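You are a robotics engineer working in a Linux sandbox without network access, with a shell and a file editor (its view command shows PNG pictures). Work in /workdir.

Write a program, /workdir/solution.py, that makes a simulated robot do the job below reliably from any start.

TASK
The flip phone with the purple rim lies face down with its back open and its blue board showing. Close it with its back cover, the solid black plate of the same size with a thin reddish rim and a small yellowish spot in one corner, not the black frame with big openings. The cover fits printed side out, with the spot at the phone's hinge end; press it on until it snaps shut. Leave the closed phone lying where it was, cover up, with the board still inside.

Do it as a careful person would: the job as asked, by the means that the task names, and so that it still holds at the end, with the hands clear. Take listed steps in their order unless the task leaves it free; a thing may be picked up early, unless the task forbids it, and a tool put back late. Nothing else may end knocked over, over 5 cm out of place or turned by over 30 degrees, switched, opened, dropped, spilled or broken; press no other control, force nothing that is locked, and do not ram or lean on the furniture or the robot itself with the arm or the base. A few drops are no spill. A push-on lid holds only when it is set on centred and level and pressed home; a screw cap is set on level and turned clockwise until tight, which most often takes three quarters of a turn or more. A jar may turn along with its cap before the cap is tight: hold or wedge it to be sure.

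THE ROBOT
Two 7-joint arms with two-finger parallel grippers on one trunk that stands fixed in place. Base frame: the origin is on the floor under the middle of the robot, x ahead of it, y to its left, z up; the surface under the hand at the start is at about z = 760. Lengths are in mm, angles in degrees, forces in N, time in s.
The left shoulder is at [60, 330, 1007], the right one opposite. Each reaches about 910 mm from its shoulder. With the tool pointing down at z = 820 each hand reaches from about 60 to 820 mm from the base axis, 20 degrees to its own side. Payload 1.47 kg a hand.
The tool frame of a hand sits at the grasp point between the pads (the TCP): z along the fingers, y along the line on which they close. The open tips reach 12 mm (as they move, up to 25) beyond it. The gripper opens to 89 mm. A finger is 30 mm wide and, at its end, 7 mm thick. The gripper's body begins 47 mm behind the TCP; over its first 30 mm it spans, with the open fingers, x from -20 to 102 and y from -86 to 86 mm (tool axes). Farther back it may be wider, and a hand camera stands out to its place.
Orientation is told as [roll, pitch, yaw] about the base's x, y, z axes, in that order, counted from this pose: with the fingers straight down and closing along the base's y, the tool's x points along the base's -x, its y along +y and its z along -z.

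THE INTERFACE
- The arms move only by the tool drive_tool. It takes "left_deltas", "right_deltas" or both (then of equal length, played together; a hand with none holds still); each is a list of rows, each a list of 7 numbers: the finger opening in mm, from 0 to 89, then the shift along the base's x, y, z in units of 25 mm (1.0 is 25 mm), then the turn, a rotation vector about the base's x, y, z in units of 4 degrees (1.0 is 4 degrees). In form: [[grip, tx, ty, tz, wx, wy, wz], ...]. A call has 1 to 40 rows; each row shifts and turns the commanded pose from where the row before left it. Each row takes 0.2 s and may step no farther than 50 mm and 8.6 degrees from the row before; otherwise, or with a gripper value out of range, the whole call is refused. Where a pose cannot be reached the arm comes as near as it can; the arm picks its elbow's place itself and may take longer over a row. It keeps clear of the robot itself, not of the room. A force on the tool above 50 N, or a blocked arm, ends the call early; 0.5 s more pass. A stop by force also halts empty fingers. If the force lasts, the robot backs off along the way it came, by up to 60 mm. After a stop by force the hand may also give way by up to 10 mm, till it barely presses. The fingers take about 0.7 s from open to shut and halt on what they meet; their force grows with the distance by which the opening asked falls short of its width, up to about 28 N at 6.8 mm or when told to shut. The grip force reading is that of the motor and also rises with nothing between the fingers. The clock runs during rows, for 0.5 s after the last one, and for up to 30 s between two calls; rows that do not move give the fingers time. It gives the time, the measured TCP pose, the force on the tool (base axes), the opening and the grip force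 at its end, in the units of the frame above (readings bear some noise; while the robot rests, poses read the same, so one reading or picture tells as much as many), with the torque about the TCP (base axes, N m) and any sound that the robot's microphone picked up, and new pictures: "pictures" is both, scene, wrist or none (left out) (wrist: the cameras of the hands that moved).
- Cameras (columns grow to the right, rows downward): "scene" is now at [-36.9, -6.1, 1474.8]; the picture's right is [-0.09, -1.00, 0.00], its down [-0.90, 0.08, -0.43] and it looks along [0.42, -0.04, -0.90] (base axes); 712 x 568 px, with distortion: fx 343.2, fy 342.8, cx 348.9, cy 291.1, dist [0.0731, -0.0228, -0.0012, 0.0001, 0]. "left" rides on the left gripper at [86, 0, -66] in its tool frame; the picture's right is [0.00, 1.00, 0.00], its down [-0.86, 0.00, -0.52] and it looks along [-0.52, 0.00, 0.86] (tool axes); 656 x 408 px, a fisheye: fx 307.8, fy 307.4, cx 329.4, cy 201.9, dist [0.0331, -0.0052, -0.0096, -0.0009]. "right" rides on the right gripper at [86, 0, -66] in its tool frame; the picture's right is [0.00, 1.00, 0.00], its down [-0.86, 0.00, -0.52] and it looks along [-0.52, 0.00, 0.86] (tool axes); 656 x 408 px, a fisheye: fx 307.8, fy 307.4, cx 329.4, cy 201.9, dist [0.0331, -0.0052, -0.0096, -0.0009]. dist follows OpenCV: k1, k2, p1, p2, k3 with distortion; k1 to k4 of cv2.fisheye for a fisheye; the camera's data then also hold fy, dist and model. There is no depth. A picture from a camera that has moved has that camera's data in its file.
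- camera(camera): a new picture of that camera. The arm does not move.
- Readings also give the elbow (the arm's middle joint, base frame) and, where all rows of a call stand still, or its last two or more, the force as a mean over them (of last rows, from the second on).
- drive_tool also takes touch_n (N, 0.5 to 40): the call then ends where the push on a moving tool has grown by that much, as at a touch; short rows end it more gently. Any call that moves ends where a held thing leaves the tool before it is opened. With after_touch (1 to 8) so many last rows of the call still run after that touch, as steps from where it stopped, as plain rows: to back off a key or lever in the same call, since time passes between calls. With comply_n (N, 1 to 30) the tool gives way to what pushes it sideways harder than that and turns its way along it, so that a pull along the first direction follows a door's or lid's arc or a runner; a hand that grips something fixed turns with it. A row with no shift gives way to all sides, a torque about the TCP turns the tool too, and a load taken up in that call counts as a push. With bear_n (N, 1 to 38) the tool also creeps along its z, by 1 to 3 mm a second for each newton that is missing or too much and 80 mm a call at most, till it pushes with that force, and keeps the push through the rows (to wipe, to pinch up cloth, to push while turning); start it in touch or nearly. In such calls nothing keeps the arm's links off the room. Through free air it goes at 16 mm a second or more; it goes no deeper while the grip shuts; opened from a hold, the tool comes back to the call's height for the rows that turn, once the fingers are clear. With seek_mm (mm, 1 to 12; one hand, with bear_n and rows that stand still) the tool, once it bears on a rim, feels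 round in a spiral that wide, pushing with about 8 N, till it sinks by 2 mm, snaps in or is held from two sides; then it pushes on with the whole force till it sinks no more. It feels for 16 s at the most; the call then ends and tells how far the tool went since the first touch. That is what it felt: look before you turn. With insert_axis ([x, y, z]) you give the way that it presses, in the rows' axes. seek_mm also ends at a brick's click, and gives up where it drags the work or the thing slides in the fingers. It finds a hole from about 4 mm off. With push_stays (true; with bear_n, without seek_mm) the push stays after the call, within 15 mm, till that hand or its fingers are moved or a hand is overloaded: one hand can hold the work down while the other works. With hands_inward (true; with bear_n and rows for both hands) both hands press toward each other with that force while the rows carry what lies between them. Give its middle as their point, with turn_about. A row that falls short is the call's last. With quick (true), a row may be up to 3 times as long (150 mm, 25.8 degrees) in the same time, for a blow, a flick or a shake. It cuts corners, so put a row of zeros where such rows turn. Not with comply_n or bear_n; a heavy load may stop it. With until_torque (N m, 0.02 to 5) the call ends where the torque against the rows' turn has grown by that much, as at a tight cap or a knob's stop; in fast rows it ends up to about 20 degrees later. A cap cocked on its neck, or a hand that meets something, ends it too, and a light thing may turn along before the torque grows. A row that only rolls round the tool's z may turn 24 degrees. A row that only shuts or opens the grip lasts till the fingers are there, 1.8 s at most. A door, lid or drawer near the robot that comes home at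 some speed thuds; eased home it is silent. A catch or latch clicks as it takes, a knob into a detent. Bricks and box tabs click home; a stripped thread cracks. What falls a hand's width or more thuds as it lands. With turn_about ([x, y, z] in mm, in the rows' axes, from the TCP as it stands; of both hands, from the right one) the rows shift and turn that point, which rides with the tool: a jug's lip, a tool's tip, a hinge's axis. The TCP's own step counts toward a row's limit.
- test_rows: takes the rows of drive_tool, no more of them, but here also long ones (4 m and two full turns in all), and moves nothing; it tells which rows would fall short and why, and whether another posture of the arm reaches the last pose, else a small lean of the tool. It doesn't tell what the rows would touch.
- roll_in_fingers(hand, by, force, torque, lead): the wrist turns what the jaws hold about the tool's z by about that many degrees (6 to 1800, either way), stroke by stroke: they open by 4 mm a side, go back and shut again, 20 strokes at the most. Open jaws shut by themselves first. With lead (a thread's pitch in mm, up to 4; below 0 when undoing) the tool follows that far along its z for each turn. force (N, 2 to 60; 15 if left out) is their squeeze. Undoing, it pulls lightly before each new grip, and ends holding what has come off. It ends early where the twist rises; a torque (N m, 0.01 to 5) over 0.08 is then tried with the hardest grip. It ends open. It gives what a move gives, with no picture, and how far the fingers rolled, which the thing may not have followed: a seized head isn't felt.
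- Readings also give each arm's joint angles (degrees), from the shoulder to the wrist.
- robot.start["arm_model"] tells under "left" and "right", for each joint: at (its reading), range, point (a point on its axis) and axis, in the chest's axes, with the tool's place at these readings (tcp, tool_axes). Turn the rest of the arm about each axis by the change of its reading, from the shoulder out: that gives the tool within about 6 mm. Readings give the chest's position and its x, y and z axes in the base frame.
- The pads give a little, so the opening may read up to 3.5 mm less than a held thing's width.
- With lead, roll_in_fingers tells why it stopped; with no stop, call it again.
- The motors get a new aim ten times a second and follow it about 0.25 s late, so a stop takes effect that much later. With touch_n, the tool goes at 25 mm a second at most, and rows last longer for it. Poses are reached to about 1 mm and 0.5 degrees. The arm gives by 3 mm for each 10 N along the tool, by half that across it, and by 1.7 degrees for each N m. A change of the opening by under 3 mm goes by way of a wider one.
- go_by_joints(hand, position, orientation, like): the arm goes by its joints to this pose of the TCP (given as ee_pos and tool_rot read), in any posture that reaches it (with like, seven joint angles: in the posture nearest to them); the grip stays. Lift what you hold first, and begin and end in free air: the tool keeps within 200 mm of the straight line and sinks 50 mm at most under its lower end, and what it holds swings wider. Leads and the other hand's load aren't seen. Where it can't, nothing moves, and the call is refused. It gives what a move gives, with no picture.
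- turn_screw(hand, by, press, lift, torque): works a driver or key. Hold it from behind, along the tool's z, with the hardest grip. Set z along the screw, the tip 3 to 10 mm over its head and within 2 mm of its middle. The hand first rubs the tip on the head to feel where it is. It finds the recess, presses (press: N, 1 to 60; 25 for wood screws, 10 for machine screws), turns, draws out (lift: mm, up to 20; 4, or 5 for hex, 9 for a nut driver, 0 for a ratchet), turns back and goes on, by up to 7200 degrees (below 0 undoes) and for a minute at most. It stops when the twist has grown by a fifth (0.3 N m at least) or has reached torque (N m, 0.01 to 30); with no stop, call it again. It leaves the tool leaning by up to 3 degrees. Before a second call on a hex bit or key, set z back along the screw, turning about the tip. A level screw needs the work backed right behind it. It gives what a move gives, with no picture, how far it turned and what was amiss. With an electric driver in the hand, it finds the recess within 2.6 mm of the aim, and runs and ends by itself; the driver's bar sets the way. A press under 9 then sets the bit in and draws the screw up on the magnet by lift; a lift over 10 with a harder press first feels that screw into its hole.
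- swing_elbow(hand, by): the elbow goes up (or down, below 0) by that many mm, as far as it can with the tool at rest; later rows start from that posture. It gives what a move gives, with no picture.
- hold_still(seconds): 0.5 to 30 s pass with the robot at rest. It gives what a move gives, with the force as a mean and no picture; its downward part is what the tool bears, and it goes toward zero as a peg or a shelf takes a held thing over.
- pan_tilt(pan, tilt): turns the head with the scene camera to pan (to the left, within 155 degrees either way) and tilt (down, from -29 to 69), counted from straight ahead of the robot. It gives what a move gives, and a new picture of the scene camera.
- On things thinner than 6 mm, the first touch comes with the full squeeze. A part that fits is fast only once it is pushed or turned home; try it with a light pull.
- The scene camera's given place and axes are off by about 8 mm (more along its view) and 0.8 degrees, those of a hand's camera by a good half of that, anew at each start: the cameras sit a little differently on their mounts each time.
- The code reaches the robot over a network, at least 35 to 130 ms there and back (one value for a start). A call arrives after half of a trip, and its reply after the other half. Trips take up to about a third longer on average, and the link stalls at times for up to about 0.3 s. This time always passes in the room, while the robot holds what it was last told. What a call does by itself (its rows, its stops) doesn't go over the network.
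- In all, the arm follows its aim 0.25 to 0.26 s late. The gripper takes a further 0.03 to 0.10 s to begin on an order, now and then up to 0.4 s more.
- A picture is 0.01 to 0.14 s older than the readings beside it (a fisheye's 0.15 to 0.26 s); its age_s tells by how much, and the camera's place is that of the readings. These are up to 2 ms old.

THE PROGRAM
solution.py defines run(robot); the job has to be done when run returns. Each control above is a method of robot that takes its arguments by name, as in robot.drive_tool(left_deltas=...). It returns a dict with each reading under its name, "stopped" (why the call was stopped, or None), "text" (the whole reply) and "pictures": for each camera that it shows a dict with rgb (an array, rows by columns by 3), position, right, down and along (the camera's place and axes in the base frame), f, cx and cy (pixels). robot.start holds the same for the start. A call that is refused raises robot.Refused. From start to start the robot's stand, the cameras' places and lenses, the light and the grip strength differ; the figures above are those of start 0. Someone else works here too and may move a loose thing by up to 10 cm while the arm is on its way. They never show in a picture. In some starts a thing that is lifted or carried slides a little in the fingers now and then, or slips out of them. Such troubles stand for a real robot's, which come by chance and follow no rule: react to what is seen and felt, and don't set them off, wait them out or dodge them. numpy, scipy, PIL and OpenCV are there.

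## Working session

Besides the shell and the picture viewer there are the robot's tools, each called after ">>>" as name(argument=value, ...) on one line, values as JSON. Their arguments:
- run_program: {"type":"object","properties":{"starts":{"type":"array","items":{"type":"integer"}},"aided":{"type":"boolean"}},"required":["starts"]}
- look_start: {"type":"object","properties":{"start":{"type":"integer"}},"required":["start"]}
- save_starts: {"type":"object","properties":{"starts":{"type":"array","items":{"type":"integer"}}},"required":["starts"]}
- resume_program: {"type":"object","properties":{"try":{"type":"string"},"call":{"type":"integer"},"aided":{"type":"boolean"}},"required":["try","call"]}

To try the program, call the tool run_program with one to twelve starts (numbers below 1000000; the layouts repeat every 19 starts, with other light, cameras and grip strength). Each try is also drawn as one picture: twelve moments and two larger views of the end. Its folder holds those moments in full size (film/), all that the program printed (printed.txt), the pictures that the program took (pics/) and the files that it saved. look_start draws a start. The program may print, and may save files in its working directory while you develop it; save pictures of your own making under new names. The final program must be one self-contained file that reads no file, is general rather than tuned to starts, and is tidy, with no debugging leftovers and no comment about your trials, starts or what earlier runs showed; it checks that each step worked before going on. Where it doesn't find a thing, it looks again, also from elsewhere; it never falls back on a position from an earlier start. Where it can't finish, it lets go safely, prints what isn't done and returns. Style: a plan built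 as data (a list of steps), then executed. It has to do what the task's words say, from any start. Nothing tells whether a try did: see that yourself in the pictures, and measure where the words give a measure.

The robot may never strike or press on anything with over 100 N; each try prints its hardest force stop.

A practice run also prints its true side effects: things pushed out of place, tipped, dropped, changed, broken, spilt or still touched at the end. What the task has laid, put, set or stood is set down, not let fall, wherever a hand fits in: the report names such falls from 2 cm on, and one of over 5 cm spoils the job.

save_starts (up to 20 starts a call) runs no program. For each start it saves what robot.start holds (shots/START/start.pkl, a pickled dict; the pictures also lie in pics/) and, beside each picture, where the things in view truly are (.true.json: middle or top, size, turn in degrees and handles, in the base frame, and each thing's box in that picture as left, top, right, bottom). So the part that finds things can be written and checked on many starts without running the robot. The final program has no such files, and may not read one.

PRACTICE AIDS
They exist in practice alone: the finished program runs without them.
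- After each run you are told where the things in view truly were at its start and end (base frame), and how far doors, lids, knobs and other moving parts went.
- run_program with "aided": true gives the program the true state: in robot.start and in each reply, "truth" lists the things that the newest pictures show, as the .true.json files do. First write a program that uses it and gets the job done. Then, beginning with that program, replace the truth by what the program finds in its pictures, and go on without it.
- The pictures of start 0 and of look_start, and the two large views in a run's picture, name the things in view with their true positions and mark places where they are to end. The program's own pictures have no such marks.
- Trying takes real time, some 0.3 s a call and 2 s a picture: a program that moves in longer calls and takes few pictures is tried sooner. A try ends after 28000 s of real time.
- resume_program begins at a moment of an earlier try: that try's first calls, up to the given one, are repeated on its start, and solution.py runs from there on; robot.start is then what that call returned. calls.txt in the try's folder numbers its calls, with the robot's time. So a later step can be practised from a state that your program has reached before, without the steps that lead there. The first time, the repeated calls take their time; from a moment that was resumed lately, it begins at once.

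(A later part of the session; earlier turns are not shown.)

View /workdir/runs/012_start13/film.png

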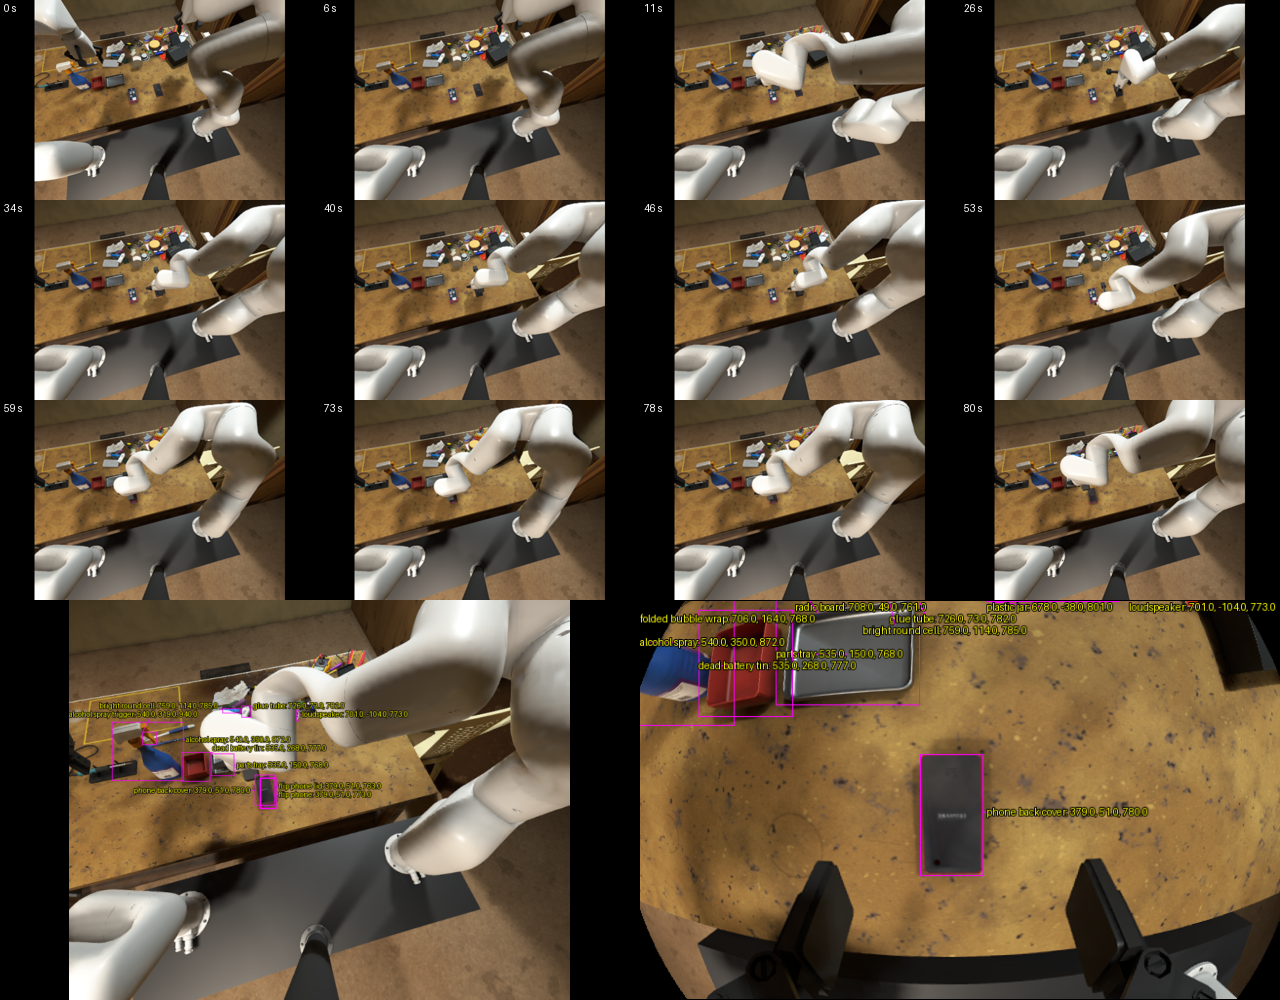

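>>> run_program(starts=[10,12,14,15,16,17,18,19,20,21,22,23], aided=true)

```text
start 10: the program ran to its end; ended at 83 s after 45 calls; force stops 0; side effects: none; picture: runs/013_start10/film.png
truly, at the start (base frame, mm): flip phone middle [380.0, 50.0, 773.0], turned 90.0 degrees; alcohol spray trigger middle [540.0, 320.0, 940.0], turned to -0.0 degrees (shut 0.0, open 20.0); phone main board middle [380.0, 50.0, 774.0], turned 90.0 degrees; parts tray middle [535.0, 150.0, 768.0], turned 90.0 degrees; flip phone lid middle [380.0, 50.0, 763.0], turned to -0.0 degrees (shut 0.0, open 160.0); dead battery tin middle [535.0, 268.0, 777.0], turned 90.0 degrees; alcohol spray middle [540.0, 350.0, 872.0], turned 90.0 degrees; phone back cover middle [380.0, -130.0, 761.0], turned 90.0 degrees; plastic jar middle [678.0, -38.0, 801.0], turned 86.0 degrees; folded bubble wrap middle [706.0, 164.0, 768.0], turned 73.0 degrees; glue tube middle [725.0, 73.0, 782.0], turned 58.0 degrees; inverter carton middle [630.0, -379.0, 796.0], turned 105.0 degrees; radio board middle [708.0, 49.0, 761.0], turned 98.0 degrees; bright round cell middle [759.0, 114.0, 785.0], turned 70.0 degrees; card reader case lid middle [758.0, 125.0, 775.0], turned 117.0 degrees; card reader middle [758.0, 125.0, 765.0], turned 117.0 degrees
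truly, at the end (base frame, mm): flip phone middle [380.0, 51.0, 773.0], turned 91.0 degrees; phone back cover middle [380.0, 51.0, 780.0], turned 90.0 degrees; phone main board middle [380.0, 51.0, 774.0], turned 91.0 degrees; flip phone lid middle [380.0, 51.0, 763.0], turned to -0.0 degrees (shut 0.0, open 160.0); parts tray middle [535.0, 150.0, 768.0], turned 90.0 degrees; alcohol spray trigger middle [540.0, 320.0, 940.0], turned to -0.0 degrees (shut 0.0, open 20.0); dead battery tin middle [535.0, 268.0, 777.0], turned 90.0 degrees; alcohol spray middle [540.0, 350.0, 872.0], turned 90.0 degrees; plastic jar middle [678.0, -38.0, 801.0], turned 86.0 degrees; radio board middle [708.0, 49.0, 761.0], turned 98.0 degrees; glue tube middle [725.0, 73.0, 782.0], turned 58.0 degrees; folded bubble wrap middle [706.0, 164.0, 768.0], turned 73.0 degrees; loudspeaker middle [701.0, -104.0, 773.0], turned 90.0 degrees; bright round cell middle [759.0, 114.0, 785.0], turned 70.0 degrees; card reader case lid middle [758.0, 125.0, 775.0], turned 117.0 degrees; card reader middle [758.0, 125.0, 765.0], turned 117.0 degrees
truly, parts that move: alcohol spray trigger turns from 0 (shut) to 20 (open) degrees: -0 at the start, -0 to -0 on the way, -0 at the end; flip phone lid turns from 0 (shut) to 160 (open) degrees: -0 at the start, -0 to 0.1 on the way, -0 at the end; battery spring pins slides from 0 (shut) to 3 (open) mm: -0 at the start, -0 to -0 on the way, -0 at the end; display spring pins slides from 0 (shut) to 1 (open) mm: -0 at the start, -0 to -0 on the way, -0 at the end
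The phone is shut.

start 12: the program ran to its end; ended at 114 s after 69 calls; force stops 0; side effects: none; picture: runs/013_start12/film.png
truly, at the start (base frame, mm): flip phone middle [430.0, 100.0, 773.0], turned 90.0 degrees; alcohol spray middle [590.0, 400.0, 872.0], turned 90.0 degrees; parts tray middle [585.0, 200.0, 768.0], turned 90.0 degrees; dead battery tin middle [585.0, 318.0, 777.0], turned 90.0 degrees; phone main board middle [430.0, 100.0, 774.0], turned 90.0 degrees; battery spring pins middle [420.0, 92.0, 775.0], slid to -0.0 (shut 0.0, open 3.0); flip phone lid middle [430.0, 100.0, 763.0], turned to -0.0 degrees (shut 0.0, open 160.0); display spring pins middle [388.0, 100.0, 771.0], slid to -0.0 (shut 0.0, open 1.0); phone back cover middle [430.0, -80.0, 761.0], turned 90.0 degrees; folded bubble wrap middle [756.0, 214.0, 768.0], turned 73.0 degrees; glue tube middle [775.0, 123.0, 782.0], turned 58.0 degrees; plastic jar middle [728.0, 12.0, 801.0], turned 86.0 degrees; radio board middle [758.0, 99.0, 761.0], turned 98.0 degrees; flux brush middle [735.0, 430.0, 765.0], turned 94.0 degrees; bright round cell middle [809.0, 164.0, 785.0], turned 70.0 degrees; card reader case lid middle [808.0, 175.0, 775.0], turned 117.0 degrees
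truly, at the end (base frame, mm): flip phone middle [429.0, 100.0, 773.0], turned 89.0 degrees; phone back cover middle [429.0, 100.0, 780.0], turned 90.0 degrees; battery spring pins middle [419.0, 92.0, 775.0], slid to -0.0 (shut 0.0, open 3.0); phone main board middle [429.0, 100.0, 774.0], turned 89.0 degrees; display spring pins middle [387.0, 100.0, 771.0], slid to -0.0 (shut 0.0, open 1.0); flip phone lid middle [429.0, 100.0, 763.0], turned to -0.0 degrees (shut 0.0, open 160.0); parts tray middle [585.0, 200.0, 768.0], turned 90.0 degrees; alcohol spray trigger middle [590.0, 370.0, 940.0], turned to -0.0 degrees (shut 0.0, open 20.0); dead battery tin middle [585.0, 318.0, 777.0], turned 90.0 degrees; plastic jar middle [728.0, 12.0, 801.0], turned 86.0 degrees; alcohol spray middle [590.0, 400.0, 872.0], turned 90.0 degrees; radio board middle [758.0, 99.0, 761.0], turned 98.0 degrees; glue tube middle [775.0, 123.0, 782.0], turned 58.0 degrees; folded bubble wrap middle [756.0, 214.0, 768.0], turned 73.0 degrees; loudspeaker middle [751.0, -54.0, 773.0], turned 90.0 degrees; bright round cell middle [809.0, 164.0, 785.0], turned 70.0 degrees
truly, parts that move: battery spring pins slides from 0 (shut) to 3 (open) mm: -0 at the start, -0 to -0 on the way, -0 at the end; flip phone lid turns from 0 (shut) to 160 (open) degrees: -0 at the start, -0 to -0 on the way, -0 at the end; display spring pins slides from 0 (shut) to 1 (open) mm: -0 at the start, -0 to -0 on the way, -0 at the end; alcohol spray trigger turns from 0 (shut) to 20 (open) degrees: -0 at the start, -0 to -0 on the way, -0 at the end
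Could not carry the cover to the phone: the cover slipped out of the fingers.
The phone is shut.

start 14: the program ran to its end; ended at 140 s after 80 calls; force stops 0; side effects: none; picture: runs/013_start14/film.png
truly, at the start (base frame, mm): flip phone middle [380.0, 100.0, 773.0], turned 90.0 degrees; alcohol spray trigger middle [540.0, 370.0, 940.0], turned to -0.0 degrees (shut 0.0, open 20.0); phone main board middle [380.0, 100.0, 774.0], turned 90.0 degrees; flip phone lid middle [380.0, 100.0, 763.0], turned to -0.0 degrees (shut 0.0, open 160.0); parts tray middle [535.0, 200.0, 768.0], turned 90.0 degrees; alcohol spray middle [540.0, 400.0, 872.0], turned 90.0 degrees; dead battery tin middle [535.0, 318.0, 777.0], turned 90.0 degrees; phone back cover middle [380.0, -80.0, 761.0], turned 90.0 degrees; inverter carton middle [630.0, -329.0, 796.0], turned 105.0 degrees; folded bubble wrap middle [706.0, 214.0, 768.0], turned 73.0 degrees; plastic jar middle [678.0, 12.0, 801.0], turned 86.0 degrees; screen guard pack middle [671.0, -272.0, 763.0], turned 100.0 degrees; glue tube middle [725.0, 123.0, 782.0], turned 58.0 degrees; navy round cell middle [707.0, -177.0, 769.0], turned 92.0 degrees; radio board middle [708.0, 99.0, 761.0], turned 98.0 degrees; loudspeaker middle [701.0, -54.0, 773.0], turned 90.0 degrees
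truly, at the end (base frame, mm): flip phone middle [380.0, 101.0, 773.0], turned 90.0 degrees; phone back cover middle [380.0, 101.0, 780.0], turned 90.0 degrees; phone main board middle [380.0, 101.0, 774.0], turned 90.0 degrees; flip phone lid middle [380.0, 101.0, 763.0], turned to -0.0 degrees (shut 0.0, open 160.0); parts tray middle [535.0, 200.0, 768.0], turned 90.0 degrees; alcohol spray trigger middle [540.0, 370.0, 940.0], turned to -0.0 degrees (shut 0.0, open 20.0); dead battery tin middle [535.0, 318.0, 777.0], turned 90.0 degrees; alcohol spray middle [540.0, 400.0, 872.0], turned 90.0 degrees; plastic jar middle [678.0, 12.0, 801.0], turned 86.0 degrees; radio board middle [708.0, 99.0, 761.0], turned 98.0 degrees; glue tube middle [725.0, 123.0, 782.0], turned 58.0 degrees; folded bubble wrap middle [706.0, 214.0, 768.0], turned 73.0 degrees; loudspeaker middle [701.0, -54.0, 773.0], turned 90.0 degrees; bright round cell middle [759.0, 164.0, 785.0], turned 70.0 degrees; card reader case lid middle [758.0, 175.0, 775.0], turned 117.0 degrees; card reader middle [758.0, 175.0, 765.0], turned 117.0 degrees
truly, parts that move: alcohol spray trigger turns from 0 (shut) to 20 (open) degrees: -0 at the start, -0 to -0 on the way, -0 at the end; flip phone lid turns from 0 (shut) to 160 (open) degrees: -0 at the start, -0 to -0 on the way, -0 at the end; battery spring pins slides from 0 (shut) to 3 (open) mm: -0 at the start, -0 to -0 on the way, -0 at the end; display spring pins slides from 0 (shut) to 1 (open) mm: -0 at the start, -0 to -0 on the way, -0 at the end
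Could not carry the cover to the phone: the cover slipped out of the fingers.
Could not lift the cover: the cover slipped out of the fingers.
The phone is shut.

start 15: the program ran to its end; ended at 80 s after 47 calls; force stops 0; side effects: none; picture: runs/013_start15/film.png
truly, at the start (base frame, mm): flip phone middle [380.0, 50.0, 773.0], turned 90.0 degrees; alcohol spray trigger middle [540.0, 320.0, 940.0], turned to -0.0 degrees (shut 0.0, open 20.0); parts tray middle [535.0, 150.0, 768.0], turned 90.0 degrees; phone main board middle [380.0, 50.0, 774.0], turned 90.0 degrees; flip phone lid middle [380.0, 50.0, 763.0], turned to -0.0 degrees (shut 0.0, open 160.0); dead battery tin middle [535.0, 268.0, 777.0], turned 90.0 degrees; alcohol spray middle [540.0, 350.0, 872.0], turned 90.0 degrees; phone back cover middle [380.0, -130.0, 761.0], turned 90.0 degrees; folded bubble wrap middle [706.0, 164.0, 768.0], turned 73.0 degrees; plastic jar middle [678.0, -38.0, 801.0], turned 86.0 degrees; glue tube middle [725.0, 73.0, 782.0], turned 58.0 degrees; radio board middle [708.0, 49.0, 761.0], turned 98.0 degrees; inverter carton middle [630.0, -379.0, 796.0], turned 105.0 degrees; bright round cell middle [759.0, 114.0, 785.0], turned 70.0 degrees; card reader case lid middle [758.0, 125.0, 775.0], turned 117.0 degrees; card reader middle [758.0, 125.0, 765.0], turned 117.0 degrees
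truly, at the end (base frame, mm): flip phone middle [380.0, 52.0, 773.0], turned 90.0 degrees; phone back cover middle [380.0, 52.0, 780.0], turned 90.0 degrees; phone main board middle [379.0, 52.0, 774.0], turned 90.0 degrees; flip phone lid middle [380.0, 52.0, 763.0], turned to -0.0 degrees (shut 0.0, open 160.0); parts tray middle [535.0, 150.0, 768.0], turned 90.0 degrees; alcohol spray trigger middle [540.0, 320.0, 940.0], turned to -0.0 degrees (shut 0.0, open 20.0); dead battery tin middle [535.0, 268.0, 777.0], turned 90.0 degrees; alcohol spray middle [540.0, 350.0, 872.0], turned 90.0 degrees; plastic jar middle [678.0, -38.0, 801.0], turned 86.0 degrees; radio board middle [708.0, 49.0, 761.0], turned 98.0 degrees; glue tube middle [725.0, 73.0, 782.0], turned 58.0 degrees; folded bubble wrap middle [706.0, 164.0, 768.0], turned 73.0 degrees; loudspeaker middle [701.0, -104.0, 773.0], turned 90.0 degrees; bright round cell middle [759.0, 114.0, 785.0], turned 70.0 degrees; card reader case lid middle [758.0, 125.0, 775.0], turned 117.0 degrees; card reader middle [758.0, 125.0, 765.0], turned 117.0 degrees
truly, parts that move: alcohol spray trigger turns from 0 (shut) to 20 (open) degrees: -0 at the start, -0 to -0 on the way, -0 at the end; flip phone lid turns from 0 (shut) to 160 (open) degrees: -0 at the start, -0 to 0.1 on the way, -0 at the end; battery spring pins slides from 0 (shut) to 3 (open) mm: -0 at the start, -0 to -0 on the way, -0 at the end; display spring pins slides from 0 (shut) to 1 (open) mm: -0 at the start, -0 to -0 on the way, -0 at the end
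The phone is shut.

start 16: the program ran to its end; ended at 82 s after 47 calls; force stops 0; side effects: none; picture: runs/013_start16/film.png
truly, at the start (base frame, mm): flip phone middle [380.0, 100.0, 773.0], turned 90.0 degrees; alcohol spray trigger middle [540.0, 370.0, 940.0], turned to -0.0 degrees (shut 0.0, open 20.0); phone main board middle [380.0, 100.0, 774.0], turned 90.0 degrees; battery spring pins middle [370.0, 92.0, 775.0], slid to -0.0 (shut 0.0, open 3.0); flip phone lid middle [380.0, 100.0, 763.0], turned to -0.0 degrees (shut 0.0, open 160.0); parts tray middle [535.0, 200.0, 768.0], turned 90.0 degrees; phone back cover middle [380.0, -80.0, 761.0], turned 90.0 degrees; inverter carton middle [630.0, -329.0, 796.0], turned 105.0 degrees; dead battery tin middle [535.0, 318.0, 777.0], turned 90.0 degrees; alcohol spray middle [540.0, 400.0, 872.0], turned 90.0 degrees; screen guard pack middle [671.0, -272.0, 763.0], turned 100.0 degrees; navy round cell middle [707.0, -177.0, 769.0], turned 92.0 degrees; tissue wisp middle [732.0, -153.0, 771.0]; plastic jar middle [678.0, 12.0, 801.0], turned 86.0 degrees; tissue shred middle [744.0, -207.0, 771.0]; small display frame middle [719.0, -110.0, 761.0], turned 102.0 degrees
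truly, at the end (base frame, mm): flip phone middle [379.0, 101.0, 773.0], turned 90.0 degrees; phone back cover middle [379.0, 101.0, 780.0], turned 90.0 degrees; phone main board middle [379.0, 101.0, 774.0], turned 90.0 degrees; flip phone lid middle [379.0, 101.0, 763.0], turned to -0.0 degrees (shut 0.0, open 160.0); parts tray middle [535.0, 200.0, 768.0], turned 90.0 degrees; alcohol spray trigger middle [540.0, 370.0, 940.0], turned to -0.0 degrees (shut 0.0, open 20.0); dead battery tin middle [535.0, 318.0, 777.0], turned 90.0 degrees; alcohol spray middle [540.0, 400.0, 872.0], turned 90.0 degrees; plastic jar middle [678.0, 12.0, 801.0], turned 86.0 degrees; radio board middle [708.0, 99.0, 761.0], turned 98.0 degrees; glue tube middle [725.0, 123.0, 782.0], turned 58.0 degrees; folded bubble wrap middle [706.0, 214.0, 768.0], turned 73.0 degrees; loudspeaker middle [701.0, -54.0, 773.0], turned 90.0 degrees; bright round cell middle [759.0, 164.0, 785.0], turned 70.0 degrees; card reader case lid middle [758.0, 175.0, 775.0], turned 117.0 degrees; card reader middle [758.0, 175.0, 765.0], turned 117.0 degrees
truly, parts that move: alcohol spray trigger turns from 0 (shut) to 20 (open) degrees: -0 at the start, -0 to -0 on the way, -0 at the end; battery spring pins slides from 0 (shut) to 3 (open) mm: -0 at the start, -0 to -0 on the way, -0 at the end; flip phone lid turns from 0 (shut) to 160 (open) degrees: -0 at the start, -0 to 0.2 on the way, -0 at the end; display spring pins slides from 0 (shut) to 1 (open) mm: -0 at the start, -0 to -0 on the way, -0 at the end
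The phone is shut.

start 17: the program ran to its end; ended at 86 s after 50 calls; force stops 0; side effects: none; picture: runs/013_start17/film.png
truly, at the start (base frame, mm): flip phone middle [380.0, 100.0, 773.0], turned 90.0 degrees; alcohol spray trigger middle [540.0, 370.0, 940.0], turned to -0.0 degrees (shut 0.0, open 20.0); alcohol spray middle [540.0, 400.0, 872.0], turned 90.0 degrees; phone main board middle [380.0, 100.0, 774.0], turned 90.0 degrees; flip phone lid middle [380.0, 100.0, 763.0], turned to -0.0 degrees (shut 0.0, open 160.0); parts tray middle [535.0, 200.0, 768.0], turned 90.0 degrees; phone back cover middle [380.0, -80.0, 761.0], turned 90.0 degrees; dead battery tin middle [535.0, 318.0, 777.0], turned 90.0 degrees; inverter carton middle [630.0, -329.0, 796.0], turned 105.0 degrees; screen guard pack middle [671.0, -272.0, 763.0], turned 100.0 degrees; navy round cell middle [707.0, -177.0, 769.0], turned 92.0 degrees; plastic jar middle [678.0, 12.0, 801.0], turned 86.0 degrees; folded bubble wrap middle [706.0, 214.0, 768.0], turned 73.0 degrees; loudspeaker middle [701.0, -54.0, 773.0], turned 90.0 degrees; tissue wisp middle [732.0, -153.0, 771.0]; small display frame middle [719.0, -110.0, 761.0], turned 102.0 degrees
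truly, at the end (base frame, mm): flip phone middle [378.0, 101.0, 773.0], turned 90.0 degrees; phone back cover middle [378.0, 101.0, 780.0], turned 90.0 degrees; phone main board middle [378.0, 101.0, 774.0], turned 90.0 degrees; flip phone lid middle [378.0, 101.0, 763.0], turned to -0.0 degrees (shut 0.0, open 160.0); parts tray middle [535.0, 200.0, 768.0], turned 90.0 degrees; alcohol spray trigger middle [540.0, 370.0, 940.0], turned to -0.0 degrees (shut 0.0, open 20.0); dead battery tin middle [535.0, 318.0, 777.0], turned 90.0 degrees; alcohol spray middle [540.0, 400.0, 872.0], turned 90.0 degrees; plastic jar middle [678.0, 12.0, 801.0], turned 86.0 degrees; radio board middle [708.0, 99.0, 761.0], turned 98.0 degrees; glue tube middle [725.0, 123.0, 782.0], turned 58.0 degrees; folded bubble wrap middle [706.0, 214.0, 768.0], turned 73.0 degrees; loudspeaker middle [701.0, -54.0, 773.0], turned 90.0 degrees; bright round cell middle [759.0, 164.0, 785.0], turned 70.0 degrees; card reader case lid middle [758.0, 175.0, 775.0], turned 117.0 degrees; card reader middle [758.0, 175.0, 765.0], turned 117.0 degrees
truly, parts that move: alcohol spray trigger turns from 0 (shut) to 20 (open) degrees: -0 at the start, -0 to -0 on the way, -0 at the end; flip phone lid turns from 0 (shut) to 160 (open) degrees: -0 at the start, -0 to -0 on the way, -0 at the end; battery spring pins slides from 0 (shut) to 3 (open) mm: -0 at the start, -0 to -0 on the way, -0 at the end; display spring pins slides from 0 (shut) to 1 (open) mm: -0 at the start, -0 to -0 on the way, -0 at the end
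The phone is shut.

start 18: the program ran to its end; ended at 79 s after 46 calls; force stops 0; side effects: none; picture: runs/013_start18/film.png
truly, at the start (base frame, mm): flip phone middle [380.0, 100.0, 773.0], turned 90.0 degrees; alcohol spray trigger middle [540.0, 370.0, 940.0], turned to -0.0 degrees (shut 0.0, open 20.0); phone back cover middle [380.0, -80.0, 761.0], turned 90.0 degrees; phone main board middle [380.0, 100.0, 774.0], turned 90.0 degrees; flip phone lid middle [380.0, 100.0, 763.0], turned to -0.0 degrees (shut 0.0, open 160.0); parts tray middle [535.0, 200.0, 768.0], turned 90.0 degrees; alcohol spray middle [540.0, 400.0, 872.0], turned 90.0 degrees; dead battery tin middle [535.0, 318.0, 777.0], turned 90.0 degrees; inverter carton middle [630.0, -329.0, 796.0], turned 105.0 degrees; screen guard pack middle [671.0, -272.0, 763.0], turned 100.0 degrees; plastic jar middle [678.0, 12.0, 801.0], turned 86.0 degrees; navy round cell middle [707.0, -177.0, 769.0], turned 92.0 degrees; loudspeaker middle [701.0, -54.0, 773.0], turned 90.0 degrees; tissue wisp middle [732.0, -153.0, 771.0]; small display frame middle [719.0, -110.0, 761.0], turned 102.0 degrees; folded bubble wrap middle [706.0, 214.0, 768.0], turned 73.0 degrees
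truly, at the end (base frame, mm): flip phone middle [378.0, 99.0, 773.0], turned 90.0 degrees; phone back cover middle [378.0, 99.0, 780.0], turned 90.0 degrees; phone main board middle [378.0, 99.0, 774.0], turned 90.0 degrees; flip phone lid middle [378.0, 99.0, 763.0], turned to -0.0 degrees (shut 0.0, open 160.0); parts tray middle [535.0, 200.0, 768.0], turned 90.0 degrees; alcohol spray trigger middle [540.0, 370.0, 940.0], turned to -0.0 degrees (shut 0.0, open 20.0); dead battery tin middle [535.0, 318.0, 777.0], turned 90.0 degrees; alcohol spray middle [540.0, 400.0, 872.0], turned 90.0 degrees; plastic jar middle [678.0, 12.0, 801.0], turned 86.0 degrees; radio board middle [708.0, 99.0, 761.0], turned 98.0 degrees; glue tube middle [725.0, 123.0, 782.0], turned 58.0 degrees; folded bubble wrap middle [706.0, 214.0, 768.0], turned 73.0 degrees; loudspeaker middle [701.0, -54.0, 773.0], turned 90.0 degrees; bright round cell middle [759.0, 164.0, 785.0], turned 70.0 degrees; card reader case lid middle [758.0, 175.0, 775.0], turned 117.0 degrees; card reader middle [758.0, 175.0, 765.0], turned 117.0 degrees
truly, parts that move: alcohol spray trigger turns from 0 (shut) to 20 (open) degrees: -0 at the start, -0 to -0 on the way, -0 at the end; flip phone lid turns from 0 (shut) to 160 (open) degrees: -0 at the start, -0 to -0 on the way, -0 at the end; battery spring pins slides from 0 (shut) to 3 (open) mm: -0 at the start, -0 to -0 on the way, -0 at the end; display spring pins slides from 0 (shut) to 1 (open) mm: -0 at the start, -0 to -0 on the way, -0 at the end
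The phone is shut.

start 19: the program ran to its end; ended at 81 s after 49 calls; force stops 0; side effects: none; picture: runs/013_start19/film.png
truly, at the start (base frame, mm): flip phone middle [430.0, 100.0, 773.0], turned 90.0 degrees; alcohol spray trigger middle [590.0, 370.0, 940.0], turned to -0.0 degrees (shut 0.0, open 20.0); phone main board middle [430.0, 100.0, 774.0], turned 90.0 degrees; flip phone lid middle [430.0, 100.0, 763.0], turned to -0.0 degrees (shut 0.0, open 160.0); phone back cover middle [430.0, -80.0, 761.0], turned 90.0 degrees; parts tray middle [585.0, 200.0, 768.0], turned 90.0 degrees; dead battery tin middle [585.0, 318.0, 777.0], turned 90.0 degrees; alcohol spray middle [590.0, 400.0, 872.0], turned 90.0 degrees; inverter carton middle [680.0, -329.0, 796.0], turned 105.0 degrees; plastic jar middle [728.0, 12.0, 801.0], turned 86.0 degrees; folded bubble wrap middle [756.0, 214.0, 768.0], turned 73.0 degrees; screen guard pack middle [721.0, -272.0, 763.0], turned 100.0 degrees; glue tube middle [775.0, 123.0, 782.0], turned 58.0 degrees; navy round cell middle [757.0, -177.0, 769.0], turned 92.0 degrees; radio board middle [758.0, 99.0, 761.0], turned 98.0 degrees; loudspeaker middle [751.0, -54.0, 773.0], turned 90.0 degrees
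truly, at the end (base frame, mm): flip phone middle [428.0, 101.0, 773.0], turned 90.0 degrees; phone back cover middle [428.0, 101.0, 780.0], turned 90.0 degrees; phone main board middle [428.0, 101.0, 774.0], turned 90.0 degrees; flip phone lid middle [428.0, 101.0, 763.0], turned to -0.0 degrees (shut 0.0, open 160.0); parts tray middle [585.0, 200.0, 768.0], turned 90.0 degrees; alcohol spray trigger middle [590.0, 370.0, 940.0], turned to -0.0 degrees (shut 0.0, open 20.0); dead battery tin middle [585.0, 318.0, 777.0], turned 90.0 degrees; plastic jar middle [728.0, 12.0, 801.0], turned 86.0 degrees; alcohol spray middle [590.0, 400.0, 872.0], turned 90.0 degrees; radio board middle [758.0, 99.0, 761.0], turned 98.0 degrees; glue tube middle [775.0, 123.0, 782.0], turned 58.0 degrees; folded bubble wrap middle [756.0, 214.0, 768.0], turned 73.0 degrees; loudspeaker middle [751.0, -54.0, 773.0], turned 90.0 degrees; bright round cell middle [809.0, 164.0, 785.0], turned 70.0 degrees; card reader case lid middle [808.0, 175.0, 775.0], turned 117.0 degrees; card reader middle [808.0, 175.0, 765.0], turned 117.0 degrees
truly, parts that move: alcohol spray trigger turns from 0 (shut) to 20 (open) degrees: -0 at the start, -0 to -0 on the way, -0 at the end; flip phone lid turns from 0 (shut) to 160 (open) degrees: -0 at the start, -0 to -0 on the way, -0 at the end; battery spring pins slides from 0 (shut) to 3 (open) mm: -0 at the start, -0 to -0 on the way, -0 at the end; display spring pins slides from 0 (shut) to 1 (open) mm: -0 at the start, -0 to -0 on the way, -0 at the end
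The phone is shut.

start 20: the program ran to its end; ended at 84 s after 49 calls; force stops 0; side effects: none; picture: runs/013_start20/film.png
truly, at the start (base frame, mm): flip phone middle [380.0, 50.0, 773.0], turned 90.0 degrees; alcohol spray trigger middle [540.0, 320.0, 940.0], turned to -0.0 degrees (shut 0.0, open 20.0); parts tray middle [535.0, 150.0, 768.0], turned 90.0 degrees; phone main board middle [380.0, 50.0, 774.0], turned 90.0 degrees; battery spring pins middle [370.0, 42.0, 775.0], slid to -0.0 (shut 0.0, open 3.0); flip phone lid middle [380.0, 50.0, 763.0], turned to -0.0 degrees (shut 0.0, open 160.0); dead battery tin middle [535.0, 268.0, 777.0], turned 90.0 degrees; display spring pins middle [338.0, 50.0, 771.0], slid to -0.0 (shut 0.0, open 1.0); alcohol spray middle [540.0, 350.0, 872.0], turned 90.0 degrees; phone back cover middle [380.0, -130.0, 761.0], turned 90.0 degrees; plastic jar middle [678.0, -38.0, 801.0], turned 86.0 degrees; folded bubble wrap middle [706.0, 164.0, 768.0], turned 73.0 degrees; glue tube middle [725.0, 73.0, 782.0], turned 58.0 degrees; radio board middle [708.0, 49.0, 761.0], turned 98.0 degrees; bright round cell middle [759.0, 114.0, 785.0], turned 70.0 degrees; card reader case lid middle [758.0, 125.0, 775.0], turned 117.0 degrees
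truly, at the end (base frame, mm): flip phone middle [379.0, 51.0, 773.0], turned 90.0 degrees; phone back cover middle [379.0, 51.0, 780.0], turned 90.0 degrees; battery spring pins middle [369.0, 43.0, 775.0], slid to -0.0 (shut 0.0, open 3.0); phone main board middle [379.0, 51.0, 774.0], turned 90.0 degrees; display spring pins middle [337.0, 51.0, 771.0], slid to -0.0 (shut 0.0, open 1.0); flip phone lid middle [379.0, 51.0, 763.0], turned to -0.0 degrees (shut 0.0, open 160.0); parts tray middle [535.0, 150.0, 768.0], turned 90.0 degrees; alcohol spray trigger middle [540.0, 320.0, 940.0], turned to -0.0 degrees (shut 0.0, open 20.0); dead battery tin middle [535.0, 268.0, 777.0], turned 90.0 degrees; alcohol spray middle [540.0, 350.0, 872.0], turned 90.0 degrees; plastic jar middle [678.0, -38.0, 801.0], turned 86.0 degrees; radio board middle [708.0, 49.0, 761.0], turned 98.0 degrees; glue tube middle [725.0, 73.0, 782.0], turned 58.0 degrees; folded bubble wrap middle [706.0, 164.0, 768.0], turned 73.0 degrees; loudspeaker middle [701.0, -104.0, 773.0], turned 90.0 degrees; bright round cell middle [759.0, 114.0, 785.0], turned 70.0 degrees
truly, parts that move: alcohol spray trigger turns from 0 (shut) to 20 (open) degrees: -0 at the start, -0 to -0 on the way, -0 at the end; battery spring pins slides from 0 (shut) to 3 (open) mm: -0 at the start, -0 to -0 on the way, -0 at the end; flip phone lid turns from 0 (shut) to 160 (open) degrees: -0 at the start, -0 to 0.1 on the way, -0 at the end; display spring pins slides from 0 (shut) to 1 (open) mm: -0 at the start, -0 to -0 on the way, -0 at the end
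The phone is shut.

start 21: the program ran to its end; ended at 80 s after 48 calls; force stops 0; side effects: none; picture: runs/013_start21/film.png
truly, at the start (base frame, mm): flip phone middle [380.0, 100.0, 773.0], turned 90.0 degrees; alcohol spray trigger middle [540.0, 370.0, 940.0], turned to -0.0 degrees (shut 0.0, open 20.0); phone back cover middle [380.0, -80.0, 761.0], turned 90.0 degrees; phone main board middle [380.0, 100.0, 774.0], turned 90.0 degrees; alcohol spray middle [540.0, 400.0, 872.0], turned 90.0 degrees; flip phone lid middle [380.0, 100.0, 763.0], turned to -0.0 degrees (shut 0.0, open 160.0); parts tray middle [535.0, 200.0, 768.0], turned 90.0 degrees; inverter carton middle [630.0, -329.0, 796.0], turned 105.0 degrees; dead battery tin middle [535.0, 318.0, 777.0], turned 90.0 degrees; screen guard pack middle [671.0, -272.0, 763.0], turned 100.0 degrees; navy round cell middle [707.0, -177.0, 769.0], turned 92.0 degrees; plastic jar middle [678.0, 12.0, 801.0], turned 86.0 degrees; tissue wisp middle [732.0, -153.0, 771.0]; loudspeaker middle [701.0, -54.0, 773.0], turned 90.0 degrees; small display frame middle [719.0, -110.0, 761.0], turned 102.0 degrees; tissue shred middle [744.0, -207.0, 771.0]
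truly, at the end (base frame, mm): flip phone middle [379.0, 102.0, 773.0], turned 90.0 degrees; phone back cover middle [379.0, 102.0, 780.0], turned 90.0 degrees; phone main board middle [378.0, 102.0, 774.0], turned 90.0 degrees; flip phone lid middle [379.0, 102.0, 763.0], turned to -0.0 degrees (shut 0.0, open 160.0); alcohol spray trigger middle [540.0, 370.0, 940.0], turned to -0.0 degrees (shut 0.0, open 20.0); parts tray middle [535.0, 200.0, 768.0], turned 90.0 degrees; dead battery tin middle [535.0, 318.0, 777.0], turned 90.0 degrees; alcohol spray middle [540.0, 400.0, 872.0], turned 90.0 degrees; plastic jar middle [678.0, 12.0, 801.0], turned 86.0 degrees; radio board middle [708.0, 99.0, 761.0], turned 98.0 degrees; glue tube middle [725.0, 123.0, 782.0], turned 58.0 degrees; folded bubble wrap middle [706.0, 214.0, 768.0], turned 73.0 degrees; loudspeaker middle [701.0, -54.0, 773.0], turned 90.0 degrees; bright round cell middle [759.0, 164.0, 785.0], turned 70.0 degrees; card reader case lid middle [758.0, 175.0, 775.0], turned 117.0 degrees; card reader middle [758.0, 175.0, 765.0], turned 117.0 degrees
truly, parts that move: alcohol spray trigger turns from 0 (shut) to 20 (open) degrees: -0 at the start, -0 to -0 on the way, -0 at the end; flip phone lid turns from 0 (shut) to 160 (open) degrees: -0 at the start, -0 to 0.2 on the way, -0 at the end; battery spring pins slides from 0 (shut) to 3 (open) mm: -0 at the start, -0 to -0 on the way, -0 at the end; display spring pins slides from 0 (shut) to 1 (open) mm: -0 at the start, -0 to -0 on the way, -0 at the end
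The phone is shut.

start 22: the program ran to its end; ended at 80 s after 47 calls; force stops 0; side effects: none; picture: runs/013_start22/film.png
truly, at the start (base frame, mm): flip phone middle [430.0, 100.0, 773.0], turned 90.0 degrees; alcohol spray trigger middle [590.0, 370.0, 940.0], turned to -0.0 degrees (shut 0.0, open 20.0); phone back cover middle [430.0, -80.0, 761.0], turned 90.0 degrees; phone main board middle [430.0, 100.0, 774.0], turned 90.0 degrees; flip phone lid middle [430.0, 100.0, 763.0], turned to -0.0 degrees (shut 0.0, open 160.0); parts tray middle [585.0, 200.0, 768.0], turned 90.0 degrees; alcohol spray middle [590.0, 400.0, 872.0], turned 90.0 degrees; dead battery tin middle [585.0, 318.0, 777.0], turned 90.0 degrees; inverter carton middle [680.0, -329.0, 796.0], turned 105.0 degrees; plastic jar middle [728.0, 12.0, 801.0], turned 86.0 degrees; screen guard pack middle [721.0, -272.0, 763.0], turned 100.0 degrees; navy round cell middle [757.0, -177.0, 769.0], turned 92.0 degrees; loudspeaker middle [751.0, -54.0, 773.0], turned 90.0 degrees; small display frame middle [769.0, -110.0, 761.0], turned 102.0 degrees; tissue wisp middle [782.0, -153.0, 771.0]; folded bubble wrap middle [756.0, 214.0, 768.0], turned 73.0 degrees
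truly, at the end (base frame, mm): flip phone middle [428.0, 101.0, 773.0], turned 90.0 degrees; phone back cover middle [428.0, 101.0, 780.0], turned 90.0 degrees; phone main board middle [428.0, 101.0, 774.0], turned 90.0 degrees; flip phone lid middle [428.0, 101.0, 763.0], turned to -0.0 degrees (shut 0.0, open 160.0); parts tray middle [585.0, 200.0, 768.0], turned 90.0 degrees; alcohol spray trigger middle [590.0, 370.0, 940.0], turned to -0.0 degrees (shut 0.0, open 20.0); dead battery tin middle [585.0, 318.0, 777.0], turned 90.0 degrees; plastic jar middle [728.0, 12.0, 801.0], turned 86.0 degrees; alcohol spray middle [590.0, 400.0, 872.0], turned 90.0 degrees; radio board middle [758.0, 99.0, 761.0], turned 98.0 degrees; glue tube middle [775.0, 123.0, 782.0], turned 58.0 degrees; folded bubble wrap middle [756.0, 214.0, 768.0], turned 73.0 degrees; loudspeaker middle [751.0, -54.0, 773.0], turned 90.0 degrees; bright round cell middle [809.0, 164.0, 785.0], turned 70.0 degrees; card reader case lid middle [808.0, 175.0, 775.0], turned 117.0 degrees; card reader middle [808.0, 175.0, 765.0], turned 117.0 degrees
truly, parts that move: alcohol spray trigger turns from 0 (shut) to 20 (open) degrees: -0 at the start, -0 to -0 on the way, -0 at the end; flip phone lid turns from 0 (shut) to 160 (open) degrees: -0 at the start, -0 to 0.1 on the way, -0 at the end; battery spring pins slides from 0 (shut) to 3 (open) mm: -0 at the start, -0 to -0 on the way, -0 at the end; display spring pins slides from 0 (shut) to 1 (open) mm: -0 at the start, -0 to -0 on the way, -0 at the end
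The phone is shut.

start 23: the program ran to its end; ended at 85 s after 51 calls; force stops 0; side effects: none; picture: runs/013_start23/film.png
truly, at the start (base frame, mm): flip phone middle [380.0, 50.0, 773.0], turned 90.0 degrees; alcohol spray trigger middle [540.0, 320.0, 940.0], turned to -0.0 degrees (shut 0.0, open 20.0); phone main board middle [380.0, 50.0, 774.0], turned 90.0 degrees; parts tray middle [535.0, 150.0, 768.0], turned 90.0 degrees; flip phone lid middle [380.0, 50.0, 763.0], turned to -0.0 degrees (shut 0.0, open 160.0); phone back cover middle [380.0, -130.0, 761.0], turned 90.0 degrees; dead battery tin middle [535.0, 268.0, 777.0], turned 90.0 degrees; alcohol spray middle [540.0, 350.0, 872.0], turned 90.0 degrees; plastic jar middle [678.0, -38.0, 801.0], turned 86.0 degrees; glue tube middle [725.0, 73.0, 782.0], turned 58.0 degrees; inverter carton middle [630.0, -379.0, 796.0], turned 105.0 degrees; folded bubble wrap middle [706.0, 164.0, 768.0], turned 73.0 degrees; radio board middle [708.0, 49.0, 761.0], turned 98.0 degrees; bright round cell middle [759.0, 114.0, 785.0], turned 70.0 degrees; screen guard pack middle [671.0, -322.0, 763.0], turned 100.0 degrees; card reader middle [758.0, 125.0, 765.0], turned 117.0 degrees
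truly, at the end (base frame, mm): flip phone middle [378.0, 51.0, 773.0], turned 90.0 degrees; phone back cover middle [378.0, 51.0, 780.0], turned 90.0 degrees; phone main board middle [378.0, 51.0, 774.0], turned 90.0 degrees; flip phone lid middle [378.0, 51.0, 763.0], turned to -0.0 degrees (shut 0.0, open 160.0); parts tray middle [535.0, 150.0, 768.0], turned 90.0 degrees; alcohol spray trigger middle [540.0, 320.0, 940.0], turned to -0.0 degrees (shut 0.0, open 20.0); dead battery tin middle [535.0, 268.0, 777.0], turned 90.0 degrees; alcohol spray middle [540.0, 350.0, 872.0], turned 90.0 degrees; plastic jar middle [678.0, -38.0, 801.0], turned 86.0 degrees; radio board middle [708.0, 49.0, 761.0], turned 98.0 degrees; glue tube middle [725.0, 73.0, 782.0], turned 58.0 degrees; folded bubble wrap middle [706.0, 164.0, 768.0], turned 73.0 degrees; loudspeaker middle [701.0, -104.0, 773.0], turned 90.0 degrees; bright round cell middle [759.0, 114.0, 785.0], turned 70.0 degrees; card reader case lid middle [758.0, 125.0, 775.0], turned 117.0 degrees; card reader middle [758.0, 125.0, 765.0], turned 117.0 degrees
truly, parts that move: alcohol spray trigger turns from 0 (shut) to 20 (open) degrees: -0 at the start, -0 to -0 on the way, -0 at the end; flip phone lid turns from 0 (shut) to 160 (open) degrees: -0 at the start, -0 to 0.2 on the way, -0 at the end; battery spring pins slides from 0 (shut) to 3 (open) mm: -0 at the start, -0 to -0 on the way, -0 at the end; display spring pins slides from 0 (shut) to 1 (open) mm: -0 at the start, -0 to -0 on the way, -0 at the end
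The phone is shut.
```

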